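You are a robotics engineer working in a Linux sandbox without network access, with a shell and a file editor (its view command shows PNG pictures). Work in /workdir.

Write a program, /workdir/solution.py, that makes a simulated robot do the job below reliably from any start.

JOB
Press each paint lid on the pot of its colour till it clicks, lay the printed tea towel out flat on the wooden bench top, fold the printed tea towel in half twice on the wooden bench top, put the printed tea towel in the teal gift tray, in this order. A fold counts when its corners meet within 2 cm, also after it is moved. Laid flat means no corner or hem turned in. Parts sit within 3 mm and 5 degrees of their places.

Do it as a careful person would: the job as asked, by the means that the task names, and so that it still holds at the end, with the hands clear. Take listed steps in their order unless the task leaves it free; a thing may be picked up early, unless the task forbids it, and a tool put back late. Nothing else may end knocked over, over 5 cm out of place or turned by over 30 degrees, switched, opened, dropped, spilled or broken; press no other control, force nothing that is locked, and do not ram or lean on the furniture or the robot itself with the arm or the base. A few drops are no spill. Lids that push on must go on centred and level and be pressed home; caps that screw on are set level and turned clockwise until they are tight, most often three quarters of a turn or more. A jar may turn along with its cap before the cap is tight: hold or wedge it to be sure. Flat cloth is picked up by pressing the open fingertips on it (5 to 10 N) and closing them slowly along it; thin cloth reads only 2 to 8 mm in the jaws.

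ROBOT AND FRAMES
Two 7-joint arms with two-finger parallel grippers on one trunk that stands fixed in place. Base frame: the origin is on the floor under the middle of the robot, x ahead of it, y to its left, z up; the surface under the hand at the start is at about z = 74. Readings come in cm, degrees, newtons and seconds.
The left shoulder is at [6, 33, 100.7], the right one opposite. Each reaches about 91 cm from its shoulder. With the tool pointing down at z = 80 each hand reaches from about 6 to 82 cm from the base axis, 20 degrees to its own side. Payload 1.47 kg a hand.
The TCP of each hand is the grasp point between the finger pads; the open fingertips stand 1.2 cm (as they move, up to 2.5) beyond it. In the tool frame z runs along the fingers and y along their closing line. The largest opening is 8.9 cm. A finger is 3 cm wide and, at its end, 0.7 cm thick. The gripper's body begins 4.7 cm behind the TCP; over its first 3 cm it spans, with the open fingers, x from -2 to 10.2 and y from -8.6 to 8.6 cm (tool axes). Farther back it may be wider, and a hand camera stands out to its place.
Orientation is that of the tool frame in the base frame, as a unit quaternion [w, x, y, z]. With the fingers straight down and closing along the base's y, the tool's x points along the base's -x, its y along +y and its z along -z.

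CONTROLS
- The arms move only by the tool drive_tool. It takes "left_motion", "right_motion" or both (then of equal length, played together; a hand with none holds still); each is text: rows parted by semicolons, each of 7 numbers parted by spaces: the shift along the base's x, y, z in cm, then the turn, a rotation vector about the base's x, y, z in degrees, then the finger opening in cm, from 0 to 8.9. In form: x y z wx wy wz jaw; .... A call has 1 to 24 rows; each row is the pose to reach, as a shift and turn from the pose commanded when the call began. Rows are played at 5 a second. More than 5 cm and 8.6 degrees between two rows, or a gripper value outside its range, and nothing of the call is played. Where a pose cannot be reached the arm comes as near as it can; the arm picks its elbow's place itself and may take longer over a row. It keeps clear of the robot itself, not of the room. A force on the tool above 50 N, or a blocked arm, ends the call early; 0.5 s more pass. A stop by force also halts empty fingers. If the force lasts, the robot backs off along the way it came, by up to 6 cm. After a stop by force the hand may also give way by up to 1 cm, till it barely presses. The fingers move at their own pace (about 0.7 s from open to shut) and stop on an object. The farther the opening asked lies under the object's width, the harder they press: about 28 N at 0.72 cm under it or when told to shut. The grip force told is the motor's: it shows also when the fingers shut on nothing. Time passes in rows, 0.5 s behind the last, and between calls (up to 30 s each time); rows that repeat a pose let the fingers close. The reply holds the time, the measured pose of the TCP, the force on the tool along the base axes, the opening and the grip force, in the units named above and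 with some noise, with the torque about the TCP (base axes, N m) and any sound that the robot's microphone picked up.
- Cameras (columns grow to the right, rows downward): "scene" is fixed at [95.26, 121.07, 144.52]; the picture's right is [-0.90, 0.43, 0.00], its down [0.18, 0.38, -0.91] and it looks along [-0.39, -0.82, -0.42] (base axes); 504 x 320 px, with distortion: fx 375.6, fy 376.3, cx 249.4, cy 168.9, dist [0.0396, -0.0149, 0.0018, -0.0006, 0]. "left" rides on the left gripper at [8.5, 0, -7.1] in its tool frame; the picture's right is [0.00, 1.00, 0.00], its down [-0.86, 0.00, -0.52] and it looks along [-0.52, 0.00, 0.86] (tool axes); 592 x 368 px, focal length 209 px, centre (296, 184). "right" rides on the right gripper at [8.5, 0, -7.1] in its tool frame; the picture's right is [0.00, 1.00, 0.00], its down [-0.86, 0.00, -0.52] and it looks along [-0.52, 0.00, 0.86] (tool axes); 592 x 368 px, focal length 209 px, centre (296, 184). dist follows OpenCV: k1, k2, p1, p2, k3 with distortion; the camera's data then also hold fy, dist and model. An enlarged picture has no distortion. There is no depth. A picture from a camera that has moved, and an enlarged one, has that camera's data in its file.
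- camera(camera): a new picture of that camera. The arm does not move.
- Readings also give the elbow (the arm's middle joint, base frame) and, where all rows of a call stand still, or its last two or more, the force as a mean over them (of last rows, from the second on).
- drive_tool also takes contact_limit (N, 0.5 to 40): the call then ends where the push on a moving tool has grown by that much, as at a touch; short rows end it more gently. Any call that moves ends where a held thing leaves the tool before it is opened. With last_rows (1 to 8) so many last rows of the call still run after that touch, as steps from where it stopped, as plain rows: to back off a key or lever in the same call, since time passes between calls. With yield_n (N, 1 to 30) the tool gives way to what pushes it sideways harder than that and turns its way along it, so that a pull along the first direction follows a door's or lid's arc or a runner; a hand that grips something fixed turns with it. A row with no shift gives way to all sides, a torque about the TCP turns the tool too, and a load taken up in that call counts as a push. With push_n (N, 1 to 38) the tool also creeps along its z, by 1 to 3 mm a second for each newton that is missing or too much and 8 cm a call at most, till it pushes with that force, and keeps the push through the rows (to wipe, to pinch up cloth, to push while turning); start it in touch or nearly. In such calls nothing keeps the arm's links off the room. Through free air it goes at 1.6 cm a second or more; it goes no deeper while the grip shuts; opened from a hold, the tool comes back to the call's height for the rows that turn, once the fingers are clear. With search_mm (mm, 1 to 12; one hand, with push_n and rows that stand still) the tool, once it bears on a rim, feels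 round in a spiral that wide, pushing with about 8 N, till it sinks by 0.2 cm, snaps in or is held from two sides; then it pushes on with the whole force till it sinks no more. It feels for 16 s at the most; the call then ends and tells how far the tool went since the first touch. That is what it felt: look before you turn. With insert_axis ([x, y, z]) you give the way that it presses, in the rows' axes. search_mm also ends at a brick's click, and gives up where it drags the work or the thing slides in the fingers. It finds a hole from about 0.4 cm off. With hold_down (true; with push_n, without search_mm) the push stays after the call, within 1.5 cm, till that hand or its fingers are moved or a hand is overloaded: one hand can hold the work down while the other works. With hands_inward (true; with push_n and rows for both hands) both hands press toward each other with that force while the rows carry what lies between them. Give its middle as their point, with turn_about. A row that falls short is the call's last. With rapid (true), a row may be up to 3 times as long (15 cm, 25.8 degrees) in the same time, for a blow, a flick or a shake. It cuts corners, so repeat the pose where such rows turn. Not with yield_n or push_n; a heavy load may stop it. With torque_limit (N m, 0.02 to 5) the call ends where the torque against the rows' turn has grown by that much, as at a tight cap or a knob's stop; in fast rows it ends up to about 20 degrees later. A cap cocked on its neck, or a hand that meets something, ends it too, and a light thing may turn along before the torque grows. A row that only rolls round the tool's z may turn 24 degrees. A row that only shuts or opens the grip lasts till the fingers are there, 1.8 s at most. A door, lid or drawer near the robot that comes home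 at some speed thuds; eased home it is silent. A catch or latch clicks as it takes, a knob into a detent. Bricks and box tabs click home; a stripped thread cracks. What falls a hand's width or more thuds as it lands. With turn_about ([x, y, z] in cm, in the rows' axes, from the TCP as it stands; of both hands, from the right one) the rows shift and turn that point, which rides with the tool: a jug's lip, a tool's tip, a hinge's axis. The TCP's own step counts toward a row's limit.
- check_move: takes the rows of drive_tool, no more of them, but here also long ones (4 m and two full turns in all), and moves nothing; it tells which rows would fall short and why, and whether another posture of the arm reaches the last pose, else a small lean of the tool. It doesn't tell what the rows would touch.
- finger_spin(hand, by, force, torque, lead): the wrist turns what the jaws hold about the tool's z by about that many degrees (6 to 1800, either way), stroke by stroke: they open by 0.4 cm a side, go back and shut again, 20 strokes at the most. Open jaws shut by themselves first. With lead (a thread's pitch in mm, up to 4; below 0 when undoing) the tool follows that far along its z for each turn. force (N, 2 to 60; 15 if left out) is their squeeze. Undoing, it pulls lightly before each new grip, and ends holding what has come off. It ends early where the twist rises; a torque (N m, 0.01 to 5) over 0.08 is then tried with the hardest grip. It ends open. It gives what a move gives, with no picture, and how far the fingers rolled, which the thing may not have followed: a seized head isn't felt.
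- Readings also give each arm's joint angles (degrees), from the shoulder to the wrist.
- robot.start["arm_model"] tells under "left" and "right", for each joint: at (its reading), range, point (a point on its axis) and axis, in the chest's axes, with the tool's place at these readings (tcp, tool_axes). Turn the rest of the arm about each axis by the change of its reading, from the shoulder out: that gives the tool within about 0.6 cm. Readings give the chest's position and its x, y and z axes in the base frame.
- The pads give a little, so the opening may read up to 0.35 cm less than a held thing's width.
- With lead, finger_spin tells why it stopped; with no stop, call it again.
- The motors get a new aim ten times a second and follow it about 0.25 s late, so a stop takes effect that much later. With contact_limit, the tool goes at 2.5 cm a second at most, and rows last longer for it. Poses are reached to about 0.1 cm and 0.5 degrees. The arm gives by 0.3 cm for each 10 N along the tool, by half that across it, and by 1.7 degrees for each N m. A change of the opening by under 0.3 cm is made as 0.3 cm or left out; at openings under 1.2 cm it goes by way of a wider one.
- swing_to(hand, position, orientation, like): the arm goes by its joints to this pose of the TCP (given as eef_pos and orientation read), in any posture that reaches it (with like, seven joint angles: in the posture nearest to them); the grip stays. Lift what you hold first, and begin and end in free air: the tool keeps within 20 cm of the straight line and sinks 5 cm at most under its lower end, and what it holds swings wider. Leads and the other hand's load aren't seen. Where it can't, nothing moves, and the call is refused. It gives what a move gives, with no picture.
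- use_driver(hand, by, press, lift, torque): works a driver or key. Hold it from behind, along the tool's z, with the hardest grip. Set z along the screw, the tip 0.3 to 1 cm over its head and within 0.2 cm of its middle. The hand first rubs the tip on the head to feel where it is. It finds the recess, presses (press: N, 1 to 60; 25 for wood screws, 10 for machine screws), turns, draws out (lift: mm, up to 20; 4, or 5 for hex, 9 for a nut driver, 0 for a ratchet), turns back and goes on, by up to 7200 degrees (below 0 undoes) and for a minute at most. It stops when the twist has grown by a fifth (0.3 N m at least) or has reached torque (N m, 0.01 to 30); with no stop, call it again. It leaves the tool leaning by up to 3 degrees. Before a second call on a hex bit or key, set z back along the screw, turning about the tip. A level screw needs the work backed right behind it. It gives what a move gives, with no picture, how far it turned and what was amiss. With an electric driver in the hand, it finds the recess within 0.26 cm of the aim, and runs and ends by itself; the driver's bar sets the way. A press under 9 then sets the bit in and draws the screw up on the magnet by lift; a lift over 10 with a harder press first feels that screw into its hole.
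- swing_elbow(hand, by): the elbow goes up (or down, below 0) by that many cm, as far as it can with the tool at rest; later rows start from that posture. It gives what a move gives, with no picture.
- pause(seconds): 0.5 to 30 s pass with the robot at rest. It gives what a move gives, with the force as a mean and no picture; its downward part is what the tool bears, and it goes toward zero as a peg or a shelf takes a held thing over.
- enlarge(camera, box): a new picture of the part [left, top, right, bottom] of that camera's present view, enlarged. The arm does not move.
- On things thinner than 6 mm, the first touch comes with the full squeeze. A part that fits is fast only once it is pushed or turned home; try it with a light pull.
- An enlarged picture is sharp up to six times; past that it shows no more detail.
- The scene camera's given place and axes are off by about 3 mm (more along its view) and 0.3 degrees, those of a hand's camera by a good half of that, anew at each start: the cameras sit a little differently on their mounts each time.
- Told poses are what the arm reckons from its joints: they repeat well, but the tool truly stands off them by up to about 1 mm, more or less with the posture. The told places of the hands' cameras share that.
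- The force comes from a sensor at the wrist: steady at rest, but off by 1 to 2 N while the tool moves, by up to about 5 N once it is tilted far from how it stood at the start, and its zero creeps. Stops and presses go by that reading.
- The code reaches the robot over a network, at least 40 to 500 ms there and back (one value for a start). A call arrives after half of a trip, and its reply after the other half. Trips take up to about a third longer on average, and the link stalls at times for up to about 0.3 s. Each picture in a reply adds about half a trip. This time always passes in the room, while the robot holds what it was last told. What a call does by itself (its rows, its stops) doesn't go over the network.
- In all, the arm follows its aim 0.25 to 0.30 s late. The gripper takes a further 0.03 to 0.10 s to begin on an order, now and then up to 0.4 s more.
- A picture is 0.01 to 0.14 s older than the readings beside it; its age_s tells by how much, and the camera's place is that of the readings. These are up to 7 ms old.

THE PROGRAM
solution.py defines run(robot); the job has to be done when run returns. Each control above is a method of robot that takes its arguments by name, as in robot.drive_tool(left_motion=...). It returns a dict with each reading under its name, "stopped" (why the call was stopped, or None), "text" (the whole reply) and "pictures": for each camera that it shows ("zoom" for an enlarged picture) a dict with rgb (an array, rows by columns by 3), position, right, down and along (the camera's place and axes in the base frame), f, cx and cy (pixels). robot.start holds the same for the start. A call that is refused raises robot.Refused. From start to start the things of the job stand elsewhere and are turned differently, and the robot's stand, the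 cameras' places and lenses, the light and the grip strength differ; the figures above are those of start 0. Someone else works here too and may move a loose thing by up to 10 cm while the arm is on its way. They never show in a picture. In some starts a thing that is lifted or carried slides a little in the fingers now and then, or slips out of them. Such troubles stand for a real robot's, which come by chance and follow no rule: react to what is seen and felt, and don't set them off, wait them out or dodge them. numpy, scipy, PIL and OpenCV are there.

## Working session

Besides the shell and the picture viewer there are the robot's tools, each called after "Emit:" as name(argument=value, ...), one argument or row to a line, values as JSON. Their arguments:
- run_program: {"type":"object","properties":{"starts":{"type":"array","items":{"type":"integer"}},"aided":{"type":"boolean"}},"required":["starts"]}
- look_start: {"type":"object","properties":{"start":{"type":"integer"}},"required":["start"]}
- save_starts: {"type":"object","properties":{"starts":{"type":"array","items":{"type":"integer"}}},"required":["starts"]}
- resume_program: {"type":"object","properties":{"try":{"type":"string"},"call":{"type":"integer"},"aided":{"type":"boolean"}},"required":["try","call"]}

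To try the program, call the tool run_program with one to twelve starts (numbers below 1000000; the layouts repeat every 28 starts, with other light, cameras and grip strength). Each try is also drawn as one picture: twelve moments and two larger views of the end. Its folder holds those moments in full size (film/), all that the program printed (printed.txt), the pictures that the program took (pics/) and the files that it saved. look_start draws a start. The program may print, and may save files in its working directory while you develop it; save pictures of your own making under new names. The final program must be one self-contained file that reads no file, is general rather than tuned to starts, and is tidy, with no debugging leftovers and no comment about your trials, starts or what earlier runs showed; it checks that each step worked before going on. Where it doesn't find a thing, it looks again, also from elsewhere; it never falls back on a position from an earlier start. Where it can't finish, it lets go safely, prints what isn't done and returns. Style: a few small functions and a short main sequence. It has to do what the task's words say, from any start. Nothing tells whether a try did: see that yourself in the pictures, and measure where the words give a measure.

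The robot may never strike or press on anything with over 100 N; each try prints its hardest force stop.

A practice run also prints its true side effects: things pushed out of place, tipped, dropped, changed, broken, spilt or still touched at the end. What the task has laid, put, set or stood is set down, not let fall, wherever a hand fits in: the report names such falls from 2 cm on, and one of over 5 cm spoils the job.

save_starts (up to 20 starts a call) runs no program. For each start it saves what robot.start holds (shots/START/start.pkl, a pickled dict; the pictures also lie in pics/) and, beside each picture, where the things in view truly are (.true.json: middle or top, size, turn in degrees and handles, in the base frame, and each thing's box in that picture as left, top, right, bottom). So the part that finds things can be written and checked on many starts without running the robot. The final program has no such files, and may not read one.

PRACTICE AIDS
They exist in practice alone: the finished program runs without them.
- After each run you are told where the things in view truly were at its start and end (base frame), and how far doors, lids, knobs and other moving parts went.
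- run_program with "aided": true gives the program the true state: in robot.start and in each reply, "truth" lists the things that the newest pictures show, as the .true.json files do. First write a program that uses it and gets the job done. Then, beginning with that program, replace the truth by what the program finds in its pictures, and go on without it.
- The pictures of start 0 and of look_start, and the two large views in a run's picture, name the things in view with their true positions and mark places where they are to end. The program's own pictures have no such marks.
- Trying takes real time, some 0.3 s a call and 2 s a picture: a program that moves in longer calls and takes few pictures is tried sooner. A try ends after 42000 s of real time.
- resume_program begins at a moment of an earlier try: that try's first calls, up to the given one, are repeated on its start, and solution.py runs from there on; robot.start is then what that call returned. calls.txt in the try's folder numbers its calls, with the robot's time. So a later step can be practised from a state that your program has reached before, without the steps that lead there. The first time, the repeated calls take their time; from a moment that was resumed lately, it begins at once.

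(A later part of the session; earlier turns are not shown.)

Emit:
run_program(
  starts=[672,674,675,677,679,681,682,686,690,692,695,697],
  aided=true,
)

```text
start 672: the program ran to its end; ended at 892 s after 529 calls; force stops 0; side effects: none; picture: runs/058_start672/film.png
truly, at the start (base frame, cm): red paint lid middle [47.2, -58.1, 74.6], turned -89.0 degrees; yellow paint lid middle [45.0, -41.0, 75.5], turned 146.0 degrees; green paint lid middle [44.1, -49.3, 75.5], turned -155.0 degrees; blue paint lid middle [44.6, -25.8, 74.6], turned 47.0 degrees; orange paint lid middle [33.1, -56.0, 74.6], turned 83.0 degrees; black paint lid middle [31.2, -45.9, 75.3], turned 20.0 degrees; printed tea towel middle [69.3, 38.0, 76.0], its own corners [[74.9, 43.7, 74.1], [67.6, 44.2, 74.1], [71.0, 39.6, 74.8], [73.3, 43.3, 75.2]], 21% lying open; wooden bench top top [67.3, -7.8, 74.0], turned 90.0 degrees; towel tray top [40.1, 30.5, 74.4], turned -89.0 degrees; teal gift tray middle [40.1, 30.5, 75.7], turned -89.0 degrees; lid board middle [41.3, -44.8, 74.4], turned -90.0 degrees; paint set middle [60.3, -43.8, 76.1], turned -90.0 degrees
truly, at the end (base frame, cm): red paint lid middle [57.8, -37.9, 78.0], turned -92.0 degrees; yellow paint lid middle [57.4, -43.3, 78.0], turned -137.0 degrees; green paint lid middle [57.0, -48.7, 78.0], turned -158.0 degrees; blue paint lid middle [63.1, -38.3, 78.0], turned 45.0 degrees; orange paint lid middle [62.8, -43.7, 78.0], turned 81.0 degrees; black paint lid middle [62.4, -49.1, 78.0], turned 18.0 degrees; printed tea towel middle [57.7, -5.2, 74.2], its own corners [[35.5, 15.3, 74.6], [31.6, -18.1, 76.1], [79.7, -25.3, 74.1], [75.3, 6.1, 74.1]], 94% lying open; wooden bench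 top top [67.3, -7.8, 74.0], turned 90.0 degrees; towel tray top [39.7, 30.5, 74.4], turned -88.0 degrees; teal gift tray middle [39.7, 30.5, 75.7], turned -88.0 degrees

start 674: the program ran to its end; ended at 1153 s after 606 calls; force stops 0; side effects: tea towel is still touched; picture: runs/058_start674/film.png
truly, at the start (base frame, cm): red paint lid middle [26.0, -60.3, 75.2], turned 143.0 degrees; yellow paint lid middle [38.0, -43.4, 74.6], turned -95.0 degrees; green paint lid middle [26.8, -41.7, 74.6], turned 40.0 degrees; blue paint lid middle [32.7, -57.0, 75.5], turned 116.0 degrees; orange paint lid middle [43.4, -58.9, 75.5], turned -80.0 degrees; black paint lid middle [30.2, -72.3, 74.6], turned 141.0 degrees; printed tea towel middle [63.7, 23.9, 76.0], its own corners [[70.3, 28.4, 74.1], [63.1, 30.4, 74.1], [65.6, 25.1, 74.8], [68.6, 28.4, 75.2]], 21% lying open; wooden bench top top [62.3, -22.8, 74.0], turned 90.0 degrees; towel tray top [36.3, 16.3, 74.4], turned -92.0 degrees; teal gift tray middle [36.3, 16.3, 75.7], turned -92.0 degrees; lid board middle [36.3, -59.8, 74.4], turned -90.0 degrees
truly, at the end (base frame, cm): red paint lid middle [52.6, -53.4, 78.0], turned 139.0 degrees; yellow paint lid middle [52.6, -58.8, 78.0], turned -96.0 degrees; green paint lid middle [52.6, -64.2, 78.0], turned 40.0 degrees; blue paint lid middle [58.0, -53.4, 78.0], turned 166.0 degrees; orange paint lid middle [58.0, -58.8, 78.0], turned -90.0 degrees; black paint lid middle [58.0, -64.2, 78.0], turned 140.0 degrees; printed tea towel middle [31.7, 16.5, 75.3], its own corners [[39.1, 27.9, 75.5], [38.4, 28.5, 75.0], [38.3, 28.9, 74.9], [38.3, 26.6, 76.9]], 20% lying open; wooden bench top top [62.3, -22.8, 74.0],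 turned 90.0 degrees; towel tray top [35.5, 16.4, 74.4], turned -91.0 degrees; teal gift tray middle [35.5, 16.4, 75.7], turned -91.0 degrees

start 675: the program ran to its end; ended at 1019 s after 543 calls; force stops 0; side effects: none; picture: runs/058_start675/film.png
truly, at the start (base frame, cm): red paint lid middle [35.5, -66.3, 74.6], turned -72.0 degrees; yellow paint lid middle [24.8, -36.6, 74.6], turned 170.0 degrees; green paint lid middle [47.4, -32.0, 74.6], turned -45.0 degrees; blue paint lid middle [31.6, -43.9, 75.5], turned 80.0 degrees; orange paint lid middle [40.0, -59.2, 74.6], turned 44.0 degrees; black paint lid middle [35.2, -26.8, 74.6], turned -16.0 degrees; printed tea towel middle [63.3, 34.2, 76.0], its own corners [[67.7, 40.9, 74.1], [60.4, 40.0, 74.1], [64.7, 36.1, 74.8], [66.2, 40.3, 75.3]], 21% lying open; wooden bench top top [62.3, -12.8, 74.0], turned 90.0 degrees; towel tray top [35.8, 26.5, 74.4], turned -94.0 degrees; paint set middle [55.3, -48.8, 76.1], turned -90.0 degrees; lid board middle [36.3, -49.8, 74.4], turned -90.0 degrees; teal gift tray middle [35.8, 26.5, 75.7], turned -94.0 degrees
truly, at the end (base frame, cm): red paint lid middle [52.3, -43.4, 78.0], turned -73.0 degrees; yellow paint lid middle [52.3, -48.8, 78.0], turned 171.0 degrees; green paint lid middle [52.2, -54.2, 78.0], turned -54.0 degrees; blue paint lid middle [57.7, -43.4, 78.0], turned 71.0 degrees; orange paint lid middle [57.7, -48.8, 78.0], turned 113.0 degrees; black paint lid middle [57.6, -54.2, 78.0], turned -15.0 degrees; printed tea towel middle [57.4, -9.5, 75.0], its own corners [[58.9, 2.4, 74.1], [57.8, 1.1, 74.1], [56.7, 2.3, 74.1], [59.7, 2.0, 74.1]], 20% lying open; wooden bench top top [62.3, -12.8, 74.0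], turned 90.0 degrees; towel tray top [35.8, 26.5, 74.4], turned -94.0 degrees
Folding anew: a hand fell short

start 677: the program ran to its end; ended at 1092 s after 554 calls; force stops 0; side effects: none; picture: runs/058_start677/film.png
truly, at the start (base frame, cm): red paint lid middle [31.1, -52.5, 74.6], turned -98.0 degrees; yellow paint lid middle [40.1, -42.3, 75.5], turned 172.0 degrees; green paint lid middle [43.4, -54.8, 74.6], turned -79.0 degrees; blue paint lid middle [28.9, -44.2, 75.5], turned -168.0 degrees; orange paint lid middle [27.8, -18.4, 74.6], turned -151.0 degrees; black paint lid middle [40.5, -16.3, 74.6], turned 35.0 degrees; printed tea towel middle [64.8, 44.6, 76.0], its own corners [[69.6, 51.0, 74.1], [62.2, 50.5, 74.1], [66.2, 46.4, 74.8], [68.0, 50.5, 75.3]], 21% lying open; wooden bench top top [62.3, -2.8, 74.0], turned 90.0 degrees; towel tray top [34.7, 37.5, 74.4], turned -88.0 degrees; paint set middle [55.3, -38.8, 76.1], turned -90.0 degrees; lid board middle [36.3, -40.6, 74.4], turned -90.0 degrees; teal gift tray middle [34.7, 37.5, 75.7], turned -88.0 degrees
truly, at the end (base frame, cm): red paint lid middle [52.0, -33.2, 78.0], turned -99.0 degrees; yellow paint lid middle [51.9, -38.6, 78.0], turned 140.0 degrees; green paint lid middle [51.8, -44.0, 78.0], turned -76.0 degrees; blue paint lid middle [57.4, -33.3, 78.0], turned 114.0 degrees; orange paint lid middle [57.3, -38.7, 78.0], turned -153.0 degrees; black paint lid middle [57.2, -44.1, 78.0], turned 35.0 degrees; printed tea towel middle [50.6, -0.9, 74.2], its own corners [[75.4, -19.1, 74.9], [74.7, 14.3, 75.0], [26.4, 16.6, 74.1], [29.4, -15.2, 75.7]], 99% lying open; wooden bench top top [62.3, -2.8, 74.0], turned 90.0 degrees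; towel tray top [34.7, 37.5, 74.4], turned -88.0 degrees
Folding anew: gross

start 679: the program ran to its end; ended at 1031 s after 568 calls; force stops 0; side effects: none; picture: runs/058_start679/film.png
truly, at the start (base frame, cm): red paint lid middle [56.6, -78.6, 74.6], turned 113.0 degrees; yellow paint lid middle [36.4, -53.1, 74.6], turned 44.0 degrees; green paint lid middle [43.4, -80.9, 74.6], turned 101.0 degrees; blue paint lid middle [45.4, -61.9, 75.5], turned 69.0 degrees; orange paint lid middle [35.4, -60.8, 75.5], turned 28.0 degrees; black paint lid middle [30.9, -71.1, 75.1], turned 18.0 degrees; printed tea towel middle [69.6, 17.8, 76.0], its own corners [[73.3, 24.9, 74.1], [66.0, 23.2, 74.1], [70.7, 19.8, 74.8], [71.8, 24.1, 75.3]], 21% lying open; wooden bench top top [67.3, -27.8, 74.0], turned 90.0 degrees; towel tray top [42.1, 11.2, 74.4], turned -91.0 degrees; teal gift tray middle [42.1, 11.2, 75.7], turned -91.0 degrees; lid board middle [41.3, -64.8, 74.4], turned -90.0 degrees
truly, at the end (base frame, cm): red paint lid middle [57.6, -57.9, 78.0], turned 111.0 degrees; yellow paint lid middle [57.6, -63.3, 78.0], turned 44.0 degrees; green paint lid middle [57.5, -68.7, 78.0], turned 101.0 degrees; blue paint lid middle [63.0, -57.9, 78.0], turned 9.0 degrees; orange paint lid middle [63.0, -63.3, 78.0], turned 28.0 degrees; black paint lid middle [62.9, -68.7, 78.0], turned -17.0 degrees; printed tea towel middle [63.2, -28.0, 74.4], its own corners [[78.4, -6.5, 74.1], [51.9, -11.8, 74.1], [47.3, -51.9, 75.5], [76.4, -37.9, 74.2]], 82% lying open; wooden bench top top [67.3, -27.8, 74.0], turned 90.0 degrees; towel tray top [42.1, 11.2, 74.4], turned -91.0 degrees
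Folding anew: a hand fell short

start 681: the program ran to its end; ended at 958 s after 670 calls; force stops 0; side effects: none; picture: runs/058_start681/film.png
truly, at the start (base frame, cm): red paint lid middle [44.3, -63.0, 75.5], turned 71.0 degrees; yellow paint lid middle [48.0, -39.2, 74.6], turned 84.0 degrees; green paint lid middle [23.8, -69.1, 74.6], turned 23.0 degrees; blue paint lid middle [40.3, -48.4, 74.6], turned 20.0 degrees; orange paint lid middle [41.6, -76.2, 74.6], turned -25.0 degrees; black paint lid middle [32.9, -72.7, 74.6], turned 174.0 degrees; printed tea towel middle [63.1, 25.1, 76.0], its own corners [[66.6, 32.2, 74.1], [59.4, 30.4, 74.1], [64.2, 27.1, 74.8], [65.2, 31.4, 75.3]], 21% lying open; wooden bench top top [62.3, -22.8, 74.0], turned 90.0 degrees; towel tray top [35.2, 19.1, 74.4], turned -90.0 degrees; teal gift tray middle [35.2, 19.1, 75.7], turned -90.0 degrees; lid board middle [36.3, -59.8, 74.4], turned -90.0 degrees
truly, at the end (base frame, cm): red paint lid middle [52.6, -53.4, 78.0], turned 141.0 degrees; yellow paint lid middle [52.6, -58.8, 78.0], turned 84.0 degrees; green paint lid middle [52.6, -64.2, 78.0], turned 23.0 degrees; blue paint lid middle [58.0, -53.4, 78.0], turned 19.0 degrees; orange paint lid middle [58.0, -58.8, 78.0], turned -25.0 degrees; black paint lid middle [58.0, -64.2, 78.0], turned 174.0 degrees; printed tea towel middle [31.6, 18.7, 75.2], its own corners [[38.2, 30.3, 74.5], [39.3, 29.4, 75.1], [40.5, 29.4, 75.0], [39.0, 31.4, 75.6]], 23% lying open; wooden bench top top [62.3, -22.8, 74.0], turned 90.0 degrees; towel tray top [35.0, 19.1, 74.4], turned -90.0 degrees

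start 682: the program ran to its end; ended at 1069 s after 705 calls; force stops 0; side effects: tea towel is still touched; picture: runs/058_start682/film.png
truly, at the start (base frame, cm): red paint lid middle [33.1, -56.5, 74.6], turned 138.0 degrees; yellow paint lid middle [28.5, -26.5, 74.6], turned -31.0 degrees; green paint lid middle [42.2, -57.1, 74.6], turned 23.0 degrees; blue paint lid middle [52.4, -21.1, 74.6], turned 87.0 degrees; orange paint lid middle [24.5, -44.9, 74.6], turned 155.0 degrees; black paint lid middle [24.7, -34.8, 74.6], turned 55.0 degrees; printed tea towel middle [62.6, 42.3, 76.0], its own corners [[65.2, 49.9, 74.1], [58.3, 47.1, 74.1], [63.5, 44.4, 74.8], [63.9, 48.8, 75.1]], 21% lying open; wooden bench top top [62.3, -2.8, 74.0], turned 90.0 degrees; towel tray top [34.5, 38.9, 74.4], turned -90.0 degrees; paint set middle [55.3, -38.8, 76.1], turned -90.0 degrees; lid board middle [37.5, -41.4, 74.4], turned -90.0 degrees; teal gift tray middle [34.5, 38.9, 75.7], turned -90.0 degrees
truly, at the end (base frame, cm): red paint lid middle [52.0, -33.0, 78.0], turned 129.0 degrees; yellow paint lid middle [51.8, -38.4, 78.0], turned -33.0 degrees; green paint lid middle [51.6, -43.8, 78.0], turned 17.0 degrees; blue paint lid middle [57.4, -33.2, 78.0], turned 84.0 degrees; orange paint lid middle [57.2, -38.6, 78.0], turned 157.0 degrees; black paint lid middle [57.0, -44.0, 78.0], turned 55.0 degrees; printed tea towel middle [34.9, 38.9, 75.2], its own corners [[40.3, 52.6, 75.3], [41.9, 47.6, 74.5], [41.2, 50.3, 76.8], [39.0, 49.8, 74.5]], 22% lying open; wooden bench top top [62.3, -2.8, 74.0], turned 90.0 degrees; towel tray top [34.5, 38.9, 74.4], turned -90.0 degrees; teal gift tray middle [34.5, 38.9, 75.7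], turned -90.0 degrees

start 686: the program ran to its end; ended at 1043 s after 539 calls; force stops 0; side effects: none; picture: runs/058_start686/film.png
truly, at the start (base frame, cm): red paint lid middle [55.4, -65.6, 74.6], turned 168.0 degrees; yellow paint lid middle [35.7, -57.3, 75.1], turned 109.0 degrees; green paint lid middle [57.7, -32.3, 74.6], turned -61.0 degrees; blue paint lid middle [41.2, -65.5, 74.6], turned 101.0 degrees; orange paint lid middle [49.9, -51.9, 75.5], turned -170.0 degrees; black paint lid middle [43.3, -54.2, 75.5], turned 84.0 degrees; printed tea towel middle [74.0, 37.8, 76.0], its own corners [[79.3, 43.8, 74.1], [71.9, 43.9, 74.1], [75.6, 39.5, 74.8], [77.7, 43.4, 75.2]], 21% lying open; wooden bench top top [72.3, -12.8, 74.0], turned 90.0 degrees; towel tray top [45.8, 28.3, 74.4], turned -90.0 degrees; teal gift tray middle [45.8, 28.3, 75.7], turned -90.0 degrees; lid board middle [46.3, -49.8, 74.4], turned -90.0 degrees
truly, at the end (base frame, cm): red paint lid middle [62.8, -42.9, 78.0], turned 166.0 degrees; yellow paint lid middle [62.6, -48.3, 78.0], turned 62.0 degrees; green paint lid middle [62.4, -53.7, 78.0], turned -79.0 degrees; blue paint lid middle [68.2, -43.1, 78.0], turned 101.0 degrees; orange paint lid middle [68.0, -48.5, 78.0], turned 150.0 degrees; black paint lid middle [67.8, -53.9, 78.0], turned 175.0 degrees; printed tea towel middle [60.6, -7.9, 74.2], its own corners [[36.4, 10.5, 75.0], [36.9, -22.9, 75.1], [84.3, -25.7, 74.5], [83.6, 6.5, 76.9]], 99% lying open; wooden bench top top [72.3, -12.8, 74.0], turned 90.0 degrees; towel tray top [45.8, 28.3, 74.4], turned -90.0 degrees; teal gift tray middle [45.8, 28.3, 75.7], turned -90.0 degrees
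Folding anew: the fingers did not get the whole edge

start 690: the program ran to its end; ended at 925 s after 564 calls; force stops 0; side effects: none; picture: runs/058_start690/film.png
truly, at the start (base frame, cm): red paint lid middle [53.4, -44.2, 74.6], turned -120.0 degrees; yellow paint lid middle [51.8, -64.5, 75.5], turned -77.0 degrees; green paint lid middle [36.7, -58.7, 75.1], turned 150.0 degrees; blue paint lid middle [39.2, -77.6, 74.6], turned -121.0 degrees; orange paint lid middle [45.3, -69.0, 75.5], turned -90.0 degrees; black paint lid middle [53.4, -81.5, 74.6], turned -89.0 degrees; printed tea towel middle [72.6, 19.3, 76.0], its own corners [[79.5, 23.3, 74.1], [72.5, 25.7, 74.1], [74.6, 20.3, 74.8], [77.9, 23.4, 75.2]], 21% lying open; wooden bench top top [72.3, -27.8, 74.0], turned 90.0 degrees; towel tray top [46.3, 12.8, 74.4], turned -94.0 degrees; lid board middle [46.3, -64.8, 74.4], turned -90.0 degrees; teal gift tray middle [46.3, 12.8, 75.7], turned -94.0 degrees
truly, at the end (base frame, cm): red paint lid middle [62.4, -58.1, 78.0], turned -106.0 degrees; yellow paint lid middle [62.3, -63.5, 78.0], turned -72.0 degrees; green paint lid middle [62.2, -68.9, 78.0], turned 135.0 degrees; blue paint lid middle [67.8, -58.2, 78.0], turned -121.0 degrees; orange paint lid middle [67.7, -63.6, 78.0], turned -87.0 degrees; black paint lid middle [67.6, -69.0, 78.0], turned -90.0 degrees; printed tea towel middle [44.7, 12.3, 75.4], its own corners [[51.7, 22.4, 74.5], [54.3, 21.9, 74.5], [54.4, 23.2, 75.2], [50.7, 24.8, 75.2]], 23% lying open; wooden bench top top [72.3, -27.8, 74.0], turned 90.0 degrees; towel tray top [46.1, 12.8, 74.4], turned -94.0 degrees

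start 692: the program ran to its end; ended at 1097 s after 591 calls; force stops 0; side effects: none; picture: runs/058_start692/film.png
truly, at the start (base frame, cm): red paint lid middle [38.6, -46.7, 75.5], turned 157.0 degrees; yellow paint lid middle [27.2, -64.2, 74.6], turned 158.0 degrees; green paint lid middle [45.4, -44.8, 75.3], turned 11.0 degrees; blue paint lid middle [43.3, -54.0, 75.5], turned 9.0 degrees; orange paint lid middle [26.3, -47.2, 75.3], turned -168.0 degrees; black paint lid middle [23.5, -57.1, 74.6], turned -3.0 degrees; printed tea towel middle [62.5, 30.0, 76.0], its own corners [[67.8, 36.0, 74.1], [60.4, 36.1, 74.1], [64.1, 31.7, 74.8], [66.2, 35.6, 75.3]], 21% lying open; wooden bench top top [62.3, -12.8, 74.0], turned 90.0 degrees; towel tray top [34.6, 30.4, 74.4], turned -91.0 degrees; paint set middle [55.3, -48.8, 76.1], turned -90.0 degrees; lid board middle [36.3, -49.8, 74.4], turned -90.0 degrees; teal gift tray middle [34.6, 30.4, 75.7], turned -91.0 degrees
truly, at the end (base frame, cm): red paint lid middle [52.4, -42.8, 78.0], turned 100.0 degrees; yellow paint lid middle [52.4, -48.2, 78.0], turned 159.0 degrees; green paint lid middle [52.5, -53.6, 78.0], turned 7.0 degrees; blue paint lid middle [57.8, -42.8, 78.0], turned 102.0 degrees; orange paint lid middle [57.8, -48.2, 78.0], turned -167.0 degrees; black paint lid middle [57.9, -53.6, 78.0], turned -4.0 degrees; printed tea towel middle [55.6, -5.2, 74.3], its own corners [[27.6, -17.6, 74.1], [35.9, 13.6, 75.3], [73.5, 6.8, 74.1], [75.7, -25.1, 74.1]], 91% lying open; wooden bench top top [62.3, -12.8, 74.0], turned 90.0 degrees; towel tray top [33.6, 30.1, 74.4], turned -92.0 degrees

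start 695: the program ran to its end; ended at 979 s after 558 calls; force stops 0; side effects: none; picture: runs/058_start695/film.png
truly, at the start (base frame, cm): red paint lid middle [34.1, -30.6, 74.6], turned -122.0 degrees; yellow paint lid middle [61.5, -52.7, 74.6], turned 114.0 degrees; green paint lid middle [35.0, -50.6, 74.6], turned 73.0 degrees; blue paint lid middle [46.6, -18.7, 74.6], turned -142.0 degrees; orange paint lid middle [56.1, -43.9, 75.4], turned -118.0 degrees; black paint lid middle [43.1, -27.7, 74.6], turned 113.0 degrees; printed tea towel middle [73.0, 44.3, 76.0], its own corners [[79.6, 48.8, 74.1], [72.4, 50.7, 74.1], [74.9, 45.4, 74.8], [77.9, 48.8, 75.3]], 21% lying open; wooden bench top top [72.3, -2.8, 74.0], turned 90.0 degrees; towel tray top [46.0, 36.8, 74.4], turned -87.0 degrees; teal gift tray middle [46.0, 36.8, 75.7], turned -87.0 degrees; lid board middle [46.3, -39.8, 74.4], turned -90.0 degrees; paint set middle [65.3, -38.8, 76.1], turned -90.0 degrees
truly, at the end (base frame, cm): red paint lid middle [62.3, -33.5, 78.0], turned -123.0 degrees; yellow paint lid middle [62.2, -38.9, 78.0], turned 108.0 degrees; green paint lid middle [62.1, -44.3, 78.0], turned 74.0 degrees; blue paint lid middle [67.7, -33.6, 78.0], turned -159.0 degrees; orange paint lid middle [67.6, -39.0, 78.0], turned -128.0 degrees; black paint lid middle [67.5, -44.4, 78.0], turned 113.0 degrees; printed tea towel middle [43.5, 36.0, 75.2], its own corners [[50.5, 48.2, 75.0], [49.1, 47.6, 74.5], [49.2, 48.5, 74.7], [50.1, 48.5, 74.5]], 24% lying open; wooden bench top top [72.3, -2.8, 74.0], turned 90.0 degrees; towel tray top [46.0, 36.8, 74.4], turned -87.0 degrees; teal gift tray middle [46.0, 36.8, 75.7], turned -87.0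 degrees

start 697: the program ran to its end; ended at 1017 s after 528 calls; force stops 0; side effects: none; picture: runs/058_start697/film.png
truly, at the start (base frame, cm): red paint lid middle [54.8, -43.3, 75.5], turned -3.0 degrees; yellow paint lid middle [40.5, -25.8, 74.6], turned -162.0 degrees; green paint lid middle [47.1, -43.0, 75.5], turned 147.0 degrees; blue paint lid middle [49.2, -54.5, 74.6], turned -170.0 degrees; orange paint lid middle [41.4, -56.8, 74.6], turned 84.0 degrees; black paint lid middle [40.8, -46.7, 75.3], turned 82.0 degrees; printed tea towel middle [76.2, 46.7, 76.0], its own corners [[81.1, 53.1, 74.1], [73.6, 52.7, 74.1], [77.7, 48.5, 74.8], [79.5, 52.5, 75.3]], 21% lying open; wooden bench top top [72.3, -2.8, 74.0], turned 90.0 degrees; towel tray top [44.9, 37.5, 74.4], turned -88.0 degrees; teal gift tray middle [44.9, 37.5, 75.7], turned -88.0 degrees; lid board middle [46.3, -39.8, 74.4], turned -90.0 degrees; paint set middle [65.3, -38.8, 76.1], turned -90.0 degrees
truly, at the end (base frame, cm): red paint lid middle [62.1, -33.0, 78.0], turned 55.0 degrees; yellow paint lid middle [62.0, -38.4, 78.0], turned -162.0 degrees; green paint lid middle [61.9, -43.8, 78.0], turned 89.0 degrees; blue paint lid middle [67.5, -33.1, 78.0], turned -171.0 degrees; orange paint lid middle [67.4, -38.5, 78.0], turned 82.0 degrees; black paint lid middle [67.3, -43.9, 78.0], turned -14.0 degrees; printed tea towel middle [46.3, -0.5, 75.1], its own corners [[50.6, -14.2, 74.1], [45.5, -10.1, 75.7], [34.6, 22.1, 74.1], [55.6, 13.4, 74.1]], 33% lying open; wooden bench top top [72.3, -2.8, 74.0], turned 90.0 degrees; towel tray top [44.8, 37.5, 74.4], turned -88.0 degrees; teal gift tray middle [44.8, 37.5, 75.7], turned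 -88.0 degrees
```

```bash
cd /workdir; ls runs | tail -26 | paste -sd' '; for d in runs/058_start*; do echo "== $d $(grep -c '^LAND' $d/log.txt) $(grep '^LIDS' $d/log.txt)"; grep -E "^(SETBACK|HUNG|FINAL|JUDGE |INTRAY)" $d/log.txt | cut -c1-130; done
```

```text
055_start611 055_start613 056_start645 056_start646 056_start648 056_start650 056_start651 056_start653 056_start655 056_start657 056_start659 056_start662 056_start663 056_start669 058_start672 058_start674 058_start675 058_start677 058_start679 058_start681 058_start682 058_start686 058_start690 058_start692 058_start695 058_start697
== runs/058_start672 35 LIDS set() 6 348.67
SETBACK black the lid is not where it was
SETBACK black the lid lay tilted
JUDGE TW (62.6 -13.5 0.1) (62.3 -13.3 1.5) (61.5 -14.1 0.8) (60.9 -13.9 0.5) xy 1.7 xyz 1.8 open 0.27 top 2.5
HUNG 0.4 0.36 [0.3, 0.4, -0.1] [-0.1, 0.2, -0.2] TW (50.1 41.5 6.1) (51.5 43.3 9.3) (50.8 42.5 8.7) (50.2 40.2 7.1) xy 3.4 xyz 4.0
INTRAY [40.26, 30.74] [37.37, 30.56] [17.28, 26.91] 414.65 TW (40.7 42.0 0.5) (42.7 44.2 1.2) (42.5 43.0 0.5) (41.3 41.9 0.5) xy 3
FINAL 2.71 TW (40.6 42.0 0.5) (42.7 44.1 1.2) (42.6 43.0 0.5) (41.3 41.9 0.5) xy 3.0 xyz 3.1 open 0.23 top 3.7
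== runs/058_start674 35 LIDS set() 6 480.5
SETBACK red the lid lay tilted
SETBACK orange the pot is not to be seen
SETBACK orange the pot is not to be seen
SETBACK orange the pot is not to be seen
SETBACK stopped in row 1 (right hand): the held thing left the tool; the commanded pose is now the measured one ['spread', 'pull_t
JUDGE TW (57.2 -23.1 1.0) (57.0 -22.7 0.3) (57.9 -22.2 0.5) (54.9 -22.6 1.9) xy 3.0 xyz 3.3 open 0.26 top 3.6
HUNG 0.4 0.47 [-0.1, -2.8, -0.2] [0.0, 1.6, -0.7] TW (47.7 27.5 5.9) (47.1 27.6 6.1) (47.0 27.7 5.8) (48.7 26.0 7.9) xy 2.4 xyz 3.
== runs/058_start675 0 LIDS set() 6 290.57
SETBACK stopped in row 5 (left hand): the held thing left the tool; the commanded pose is now the measured one ['spread', 'take_ea
SETBACK the fingers did not get the corner ['spread', 'take_ear']
JUDGE TW (59.0 -15.4 0.5) (57.4 -15.3 0.1) (58.1 -14.2 0.4) (57.7 -14.8 0.9) xy 1.6 xyz 1.7 open 0.27 top 2.7
SETBACK a hand fell short ['fold_and_pack', 'put_in_tray', 'hang_over_tray', 'carry'] TW (48.9 30.9 6.1) (47.6 29.7 6.0) (48.1 30.
== runs/058_start677 0 LIDS set() 6 335.38
JUDGE TW (59.9 -14.6 0.8) (54.8 -11.7 1.8) (59.4 -16.1 0.7) (59.0 -15.2 0.7) xy 6.4 xyz 6.5 open 0.27 top 2.7
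SETBACK gross ['fold_and_pack'] TW (59.9 -14.6 0.8) (54.8 -11.7 1.8) (59.4 -16.1 0.7) (59.0 -15.2 0.7) xy 6.4 xyz 6.5 open 0.27 to
== runs/058_start679 0 LIDS set() 6 352.53
SETBACK red the lid slipped out
SETBACK black the lid lay tilted
JUDGE TW (58.0 -27.3 1.0) (58.9 -27.5 0.3) (58.5 -26.8 0.3) (58.4 -25.5 1.6) xy 2.1 xyz 2.4 open 0.27 top 2.3
SETBACK a hand fell short ['fold_and_pack', 'put_in_tray', 'hang_over_tray', 'carry'] TW (52.7 16.8 6.1) (52.7 18.0 6.0) (52.0 16.
== runs/058_start681 67 LIDS set() 6 260.77
JUDGE TW (58.0 -19.6 0.7) (57.6 -19.0 1.0) (58.0 -21.0 1.1) (57.3 -20.8 0.6) xy 2.0 xyz 2.0 open 0.26 top 3.4
HUNG 0.32 0.32 [-0.4, -0.2, -0.9] [-0.4, 0.1, 0.1] TW (44.5 30.1 4.8) (45.4 31.7 8.3) (46.3 30.9 5.5) (45.2 29.6 5.0) xy 2.1 xyz 4
INTRAY [35.2, 19.6] [35.17, 19.42] [25.81, 18.23] 414.37 TW (41.1 30.3 0.6) (41.3 31.7 1.0) (42.0 30.8 1.2) (41.7 30.3 0.8) xy 1.5
FINAL 3 TW (41.1 30.2 0.6) (41.4 31.6 0.9) (42.0 30.7 1.1) (41.7 30.3 0.7) xy 1.4 xyz 1.5 open 0.24 top 4.1
JUDGE TW (56.5 -21.0 0.8) (54.6 -21.5 1.0) (55.3 -22.1 0.8) (56.3 -21.9 1.0) xy 2.0 xyz 2.0 open 0.26 top 3.0
HUNG 0.36 0.4 [-0.7, 0.1, -0.7] [-0.6, -0.2, 0.2] TW (45.8 29.8 5.9) (46.3 29.1 8.2) (46.7 29.2 6.2) (46.7 30.1 5.9) xy 1.1 xyz 2.
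INTRAY [35.3, 19.6] [31.62, 19.2] [27.43, 17.44] 428.92 TW (38.3 30.2 0.6) (39.4 29.4 1.5) (40.5 29.4 1.3) (39.1 31.4 2.0) xy 2.4 
FINAL 3.9 TW (38.2 30.3 0.5) (39.3 29.4 1.1) (40.5 29.4 1.0) (39.0 31.4 1.6) xy 2.5 xyz 2.6 open 0.23 top 4.4
== runs/058_start682 64 LIDS set() 6 342.48
SETBACK the fingers did not get the corner ['spread', 'take_ear']
JUDGE TW (63.1 -15.1 0.1) (63.0 -14.8 1.0) (63.5 -14.7 0.7) (62.5 -15.7 0.3) xy 1.4 xyz 1.5 open 0.26 top 3.1
HUNG 0.29 0.32 [0.2, -1.7, 0.6] [-0.2, 1.5, -0.5] TW (44.6 49.0 5.3) (45.5 49.2 8.5) (46.7 25.7 3.2) (46.5 25.8 2.3) xy 23.5 xyz 2
INTRAY [34.6, 39.1] [34.7, 37.86] [16.72, 25.08] 371.12 TW (39.0 49.2 0.5) (39.5 50.0 0.8) (42.1 29.9 0.8) (43.1 30.1 0.5) xy 20.3
FINAL 3 TW (38.9 49.3 0.5) (39.2 50.2 0.7) (42.1 30.0 1.3) (43.1 30.1 0.5) xy 20.5 xyz 20.5 open 0.21 top 5.0
JUDGE TW (57.6 -15.6 2.0) (53.4 -15.3 0.4) (56.5 -14.6 1.0) (57.4 -15.2 0.8) xy 4.2 xyz 4.5 open 0.27 top 2.0
HUNG 0.4 0.96 [-0.4, -1.4, -0.4] [-0.8, 0.6, 0.7] TW (45.9 50.3 7.0) (44.2 47.3 7.0) (46.5 49.5 8.9) (44.3 50.0 6.3) xy 3.4 xyz 3.
== runs/058_start686 0 LIDS set() 6 402.9
SETBACK yellow the lid lay tilted
SETBACK yellow the lid slipped out
JUDGE TW (62.5 -14.2 0.8) (60.5 -15.0 1.5) (62.0 -15.8 1.2) (62.1 -14.4 0.7) xy 2.2 xyz 2.3 open 0.26 top 3.4
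SETBACK the fingers did not get the whole edge ['fold_and_pack', 'put_in_tray', 'hang_over_tray', 'take_edge'] TW (62.0 -12.5 0.7)
SETBACK the fingers did not get the corner ['spread', 'take_ear']
== runs/058_start690 33 LIDS set() 6 359.15
SETBACK green the fingers did not get the lid
SETBACK stopped in row 1 (right hand): the held thing left the tool; the commanded pose is now the measured one ['spread', 'pull_t
SETBACK stopped in row 14 (right hand): the held thing left the tool; the commanded pose is now the measured one ['spread', 'take_
JUDGE TW (61.7 -27.2 0.1) (61.5 -25.6 0.4) (62.2 -24.4 2.0) (62.5 -25.8 1.4) xy 2.8 xyz 3.4 open 0.27 top 2.3
HUNG 0.36 1.19 [0.0, -1.4, -0.1] [-0.2, 0.9, -0.1] TW (56.7 22.1 4.5) (56.9 22.0 7.4) (59.0 23.3 8.6) (58.2 23.6 7.2) xy 2.6 xyz 4
INTRAY [46.42, 12.89] [45.38, 12.8] [26.44, 16.55] 401.76 TW (51.8 22.4 0.5) (54.2 21.9 0.5) (54.3 23.1 1.6) (50.8 24.9 1.2) xy 4.
FINAL 2.48 TW (51.7 22.4 0.5) (54.3 21.9 0.5) (54.4 23.2 1.2) (50.7 24.8 1.2) xy 4.6 xyz 4.7 open 0.23 top 4.8
== runs/058_start692 35 LIDS set() 6 431.27
SETBACK green the lid lay tilted
SETBACK green the lid sits askew in the fingers
SETBACK orange the lid lay tilted
SETBACK the fingers did not get the corner ['spread', 'take_ear']
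JUDGE TW (61.0 -15.3 0.2) (60.3 -15.1 1.9) (61.0 -16.1 0.6) (60.1 -16.5 0.2) xy 1.5 xyz 2.2 open 0.27 top 2.6
HUNG 0.45 0.45 [0.3, -2.4, 0.3] [-0.3, 2.3, 0.2] TW (43.4 41.5 5.6) (45.9 41.3 7.8) (45.1 41.0 5.7) (44.5 40.3 5.3) xy 2.5 xyz 3.3
INTRAY [34.15, 30.23] [30.81, 29.42] [26.11, 17.36] 418.73 TW (36.5 41.1 0.5) (38.6 40.9 2.1) (40.0 40.2 0.6) (38.9 40.3 0.5) xy 3
FINAL 3.53 TW (36.5 41.1 0.5) (38.2 40.7 2.0) (40.0 40.2 0.7) (39.0 40.3 0.5) xy 3.6 xyz 3.6 open 0.23 top 4.0
== runs/058_start695 35 LIDS set() 6 386.0
SETBACK orange the lid lay tilted
SETBACK blue the fingers did not get the lid
SETBACK stopped in row 1 (right hand): the held thing left the tool; the commanded pose is now the measured one ['spread', 'pull_t
JUDGE TW (60.7 -15.2 1.0) (60.5 -13.6 0.1) (61.0 -13.9 0.2) (59.4 -14.6 0.1) xy 1.7 xyz 1.8 open 0.26 top 2.9
HUNG 0.48 0.36 [-0.6, -2.5, -0.6] [-0.4, 2.0, -0.9] TW (56.2 47.7 7.1) (53.6 47.5 7.1) (55.3 48.2 7.1) (55.3 47.9 7.2) xy 2.6 xyz 
INTRAY [46.44, 36.66] [44.94, 36.18] [19.04, 27.27] 416.95 TW (50.4 48.1 1.5) (49.1 47.6 0.5) (49.1 48.5 0.7) (49.7 48.1 0.5) xy 1
FINAL 1.94 TW (50.5 48.2 1.0) (49.1 47.6 0.5) (49.2 48.5 0.7) (50.1 48.5 0.5) xy 1.5 xyz 1.6 open 0.24 top 4.1
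== runs/058_start697 34 LIDS set() 6 470.83
SETBACK black the lid lay tilted
SETBACK stopped in row 9 (right hand): the held thing left the tool; the commanded pose is now the measured one ['spread', 'take_e
JUDGE TW (63.0 -12.9 0.1) (61.1 -13.6 1.1) (62.8 -14.6 0.9) (62.5 -13.9 0.6) xy 2.0 xyz 2.3 open 0.26 top 3.6
HUNG 0.37 0.43 [0.0, -5.1, -0.3] [0.3, 5.9, -0.2] TW (53.9 47.7 6.4) (55.2 47.9 8.6) (54.9 47.6 6.4) (54.7 47.5 6.3) xy 1.3 xyz 2.
INTRAY [44.78, 37.48] [44.13, 37.16] [26.82, 17.62] 418.56 TW (48.4 47.5 1.2) (51.2 48.2 2.3) (52.6 47.2 0.5) (49.9 47.3 0.5) xy 4
FINAL 3.29 TW (48.4 47.6 0.5) (51.3 48.2 0.6) (53.7 47.1 0.8) (50.1 46.1 0.5) xy 5.3 xyz 5.3 open 0.24 top 4.9
SETBACK the fingers did not get the corner ['spread', 'take_ear']
```

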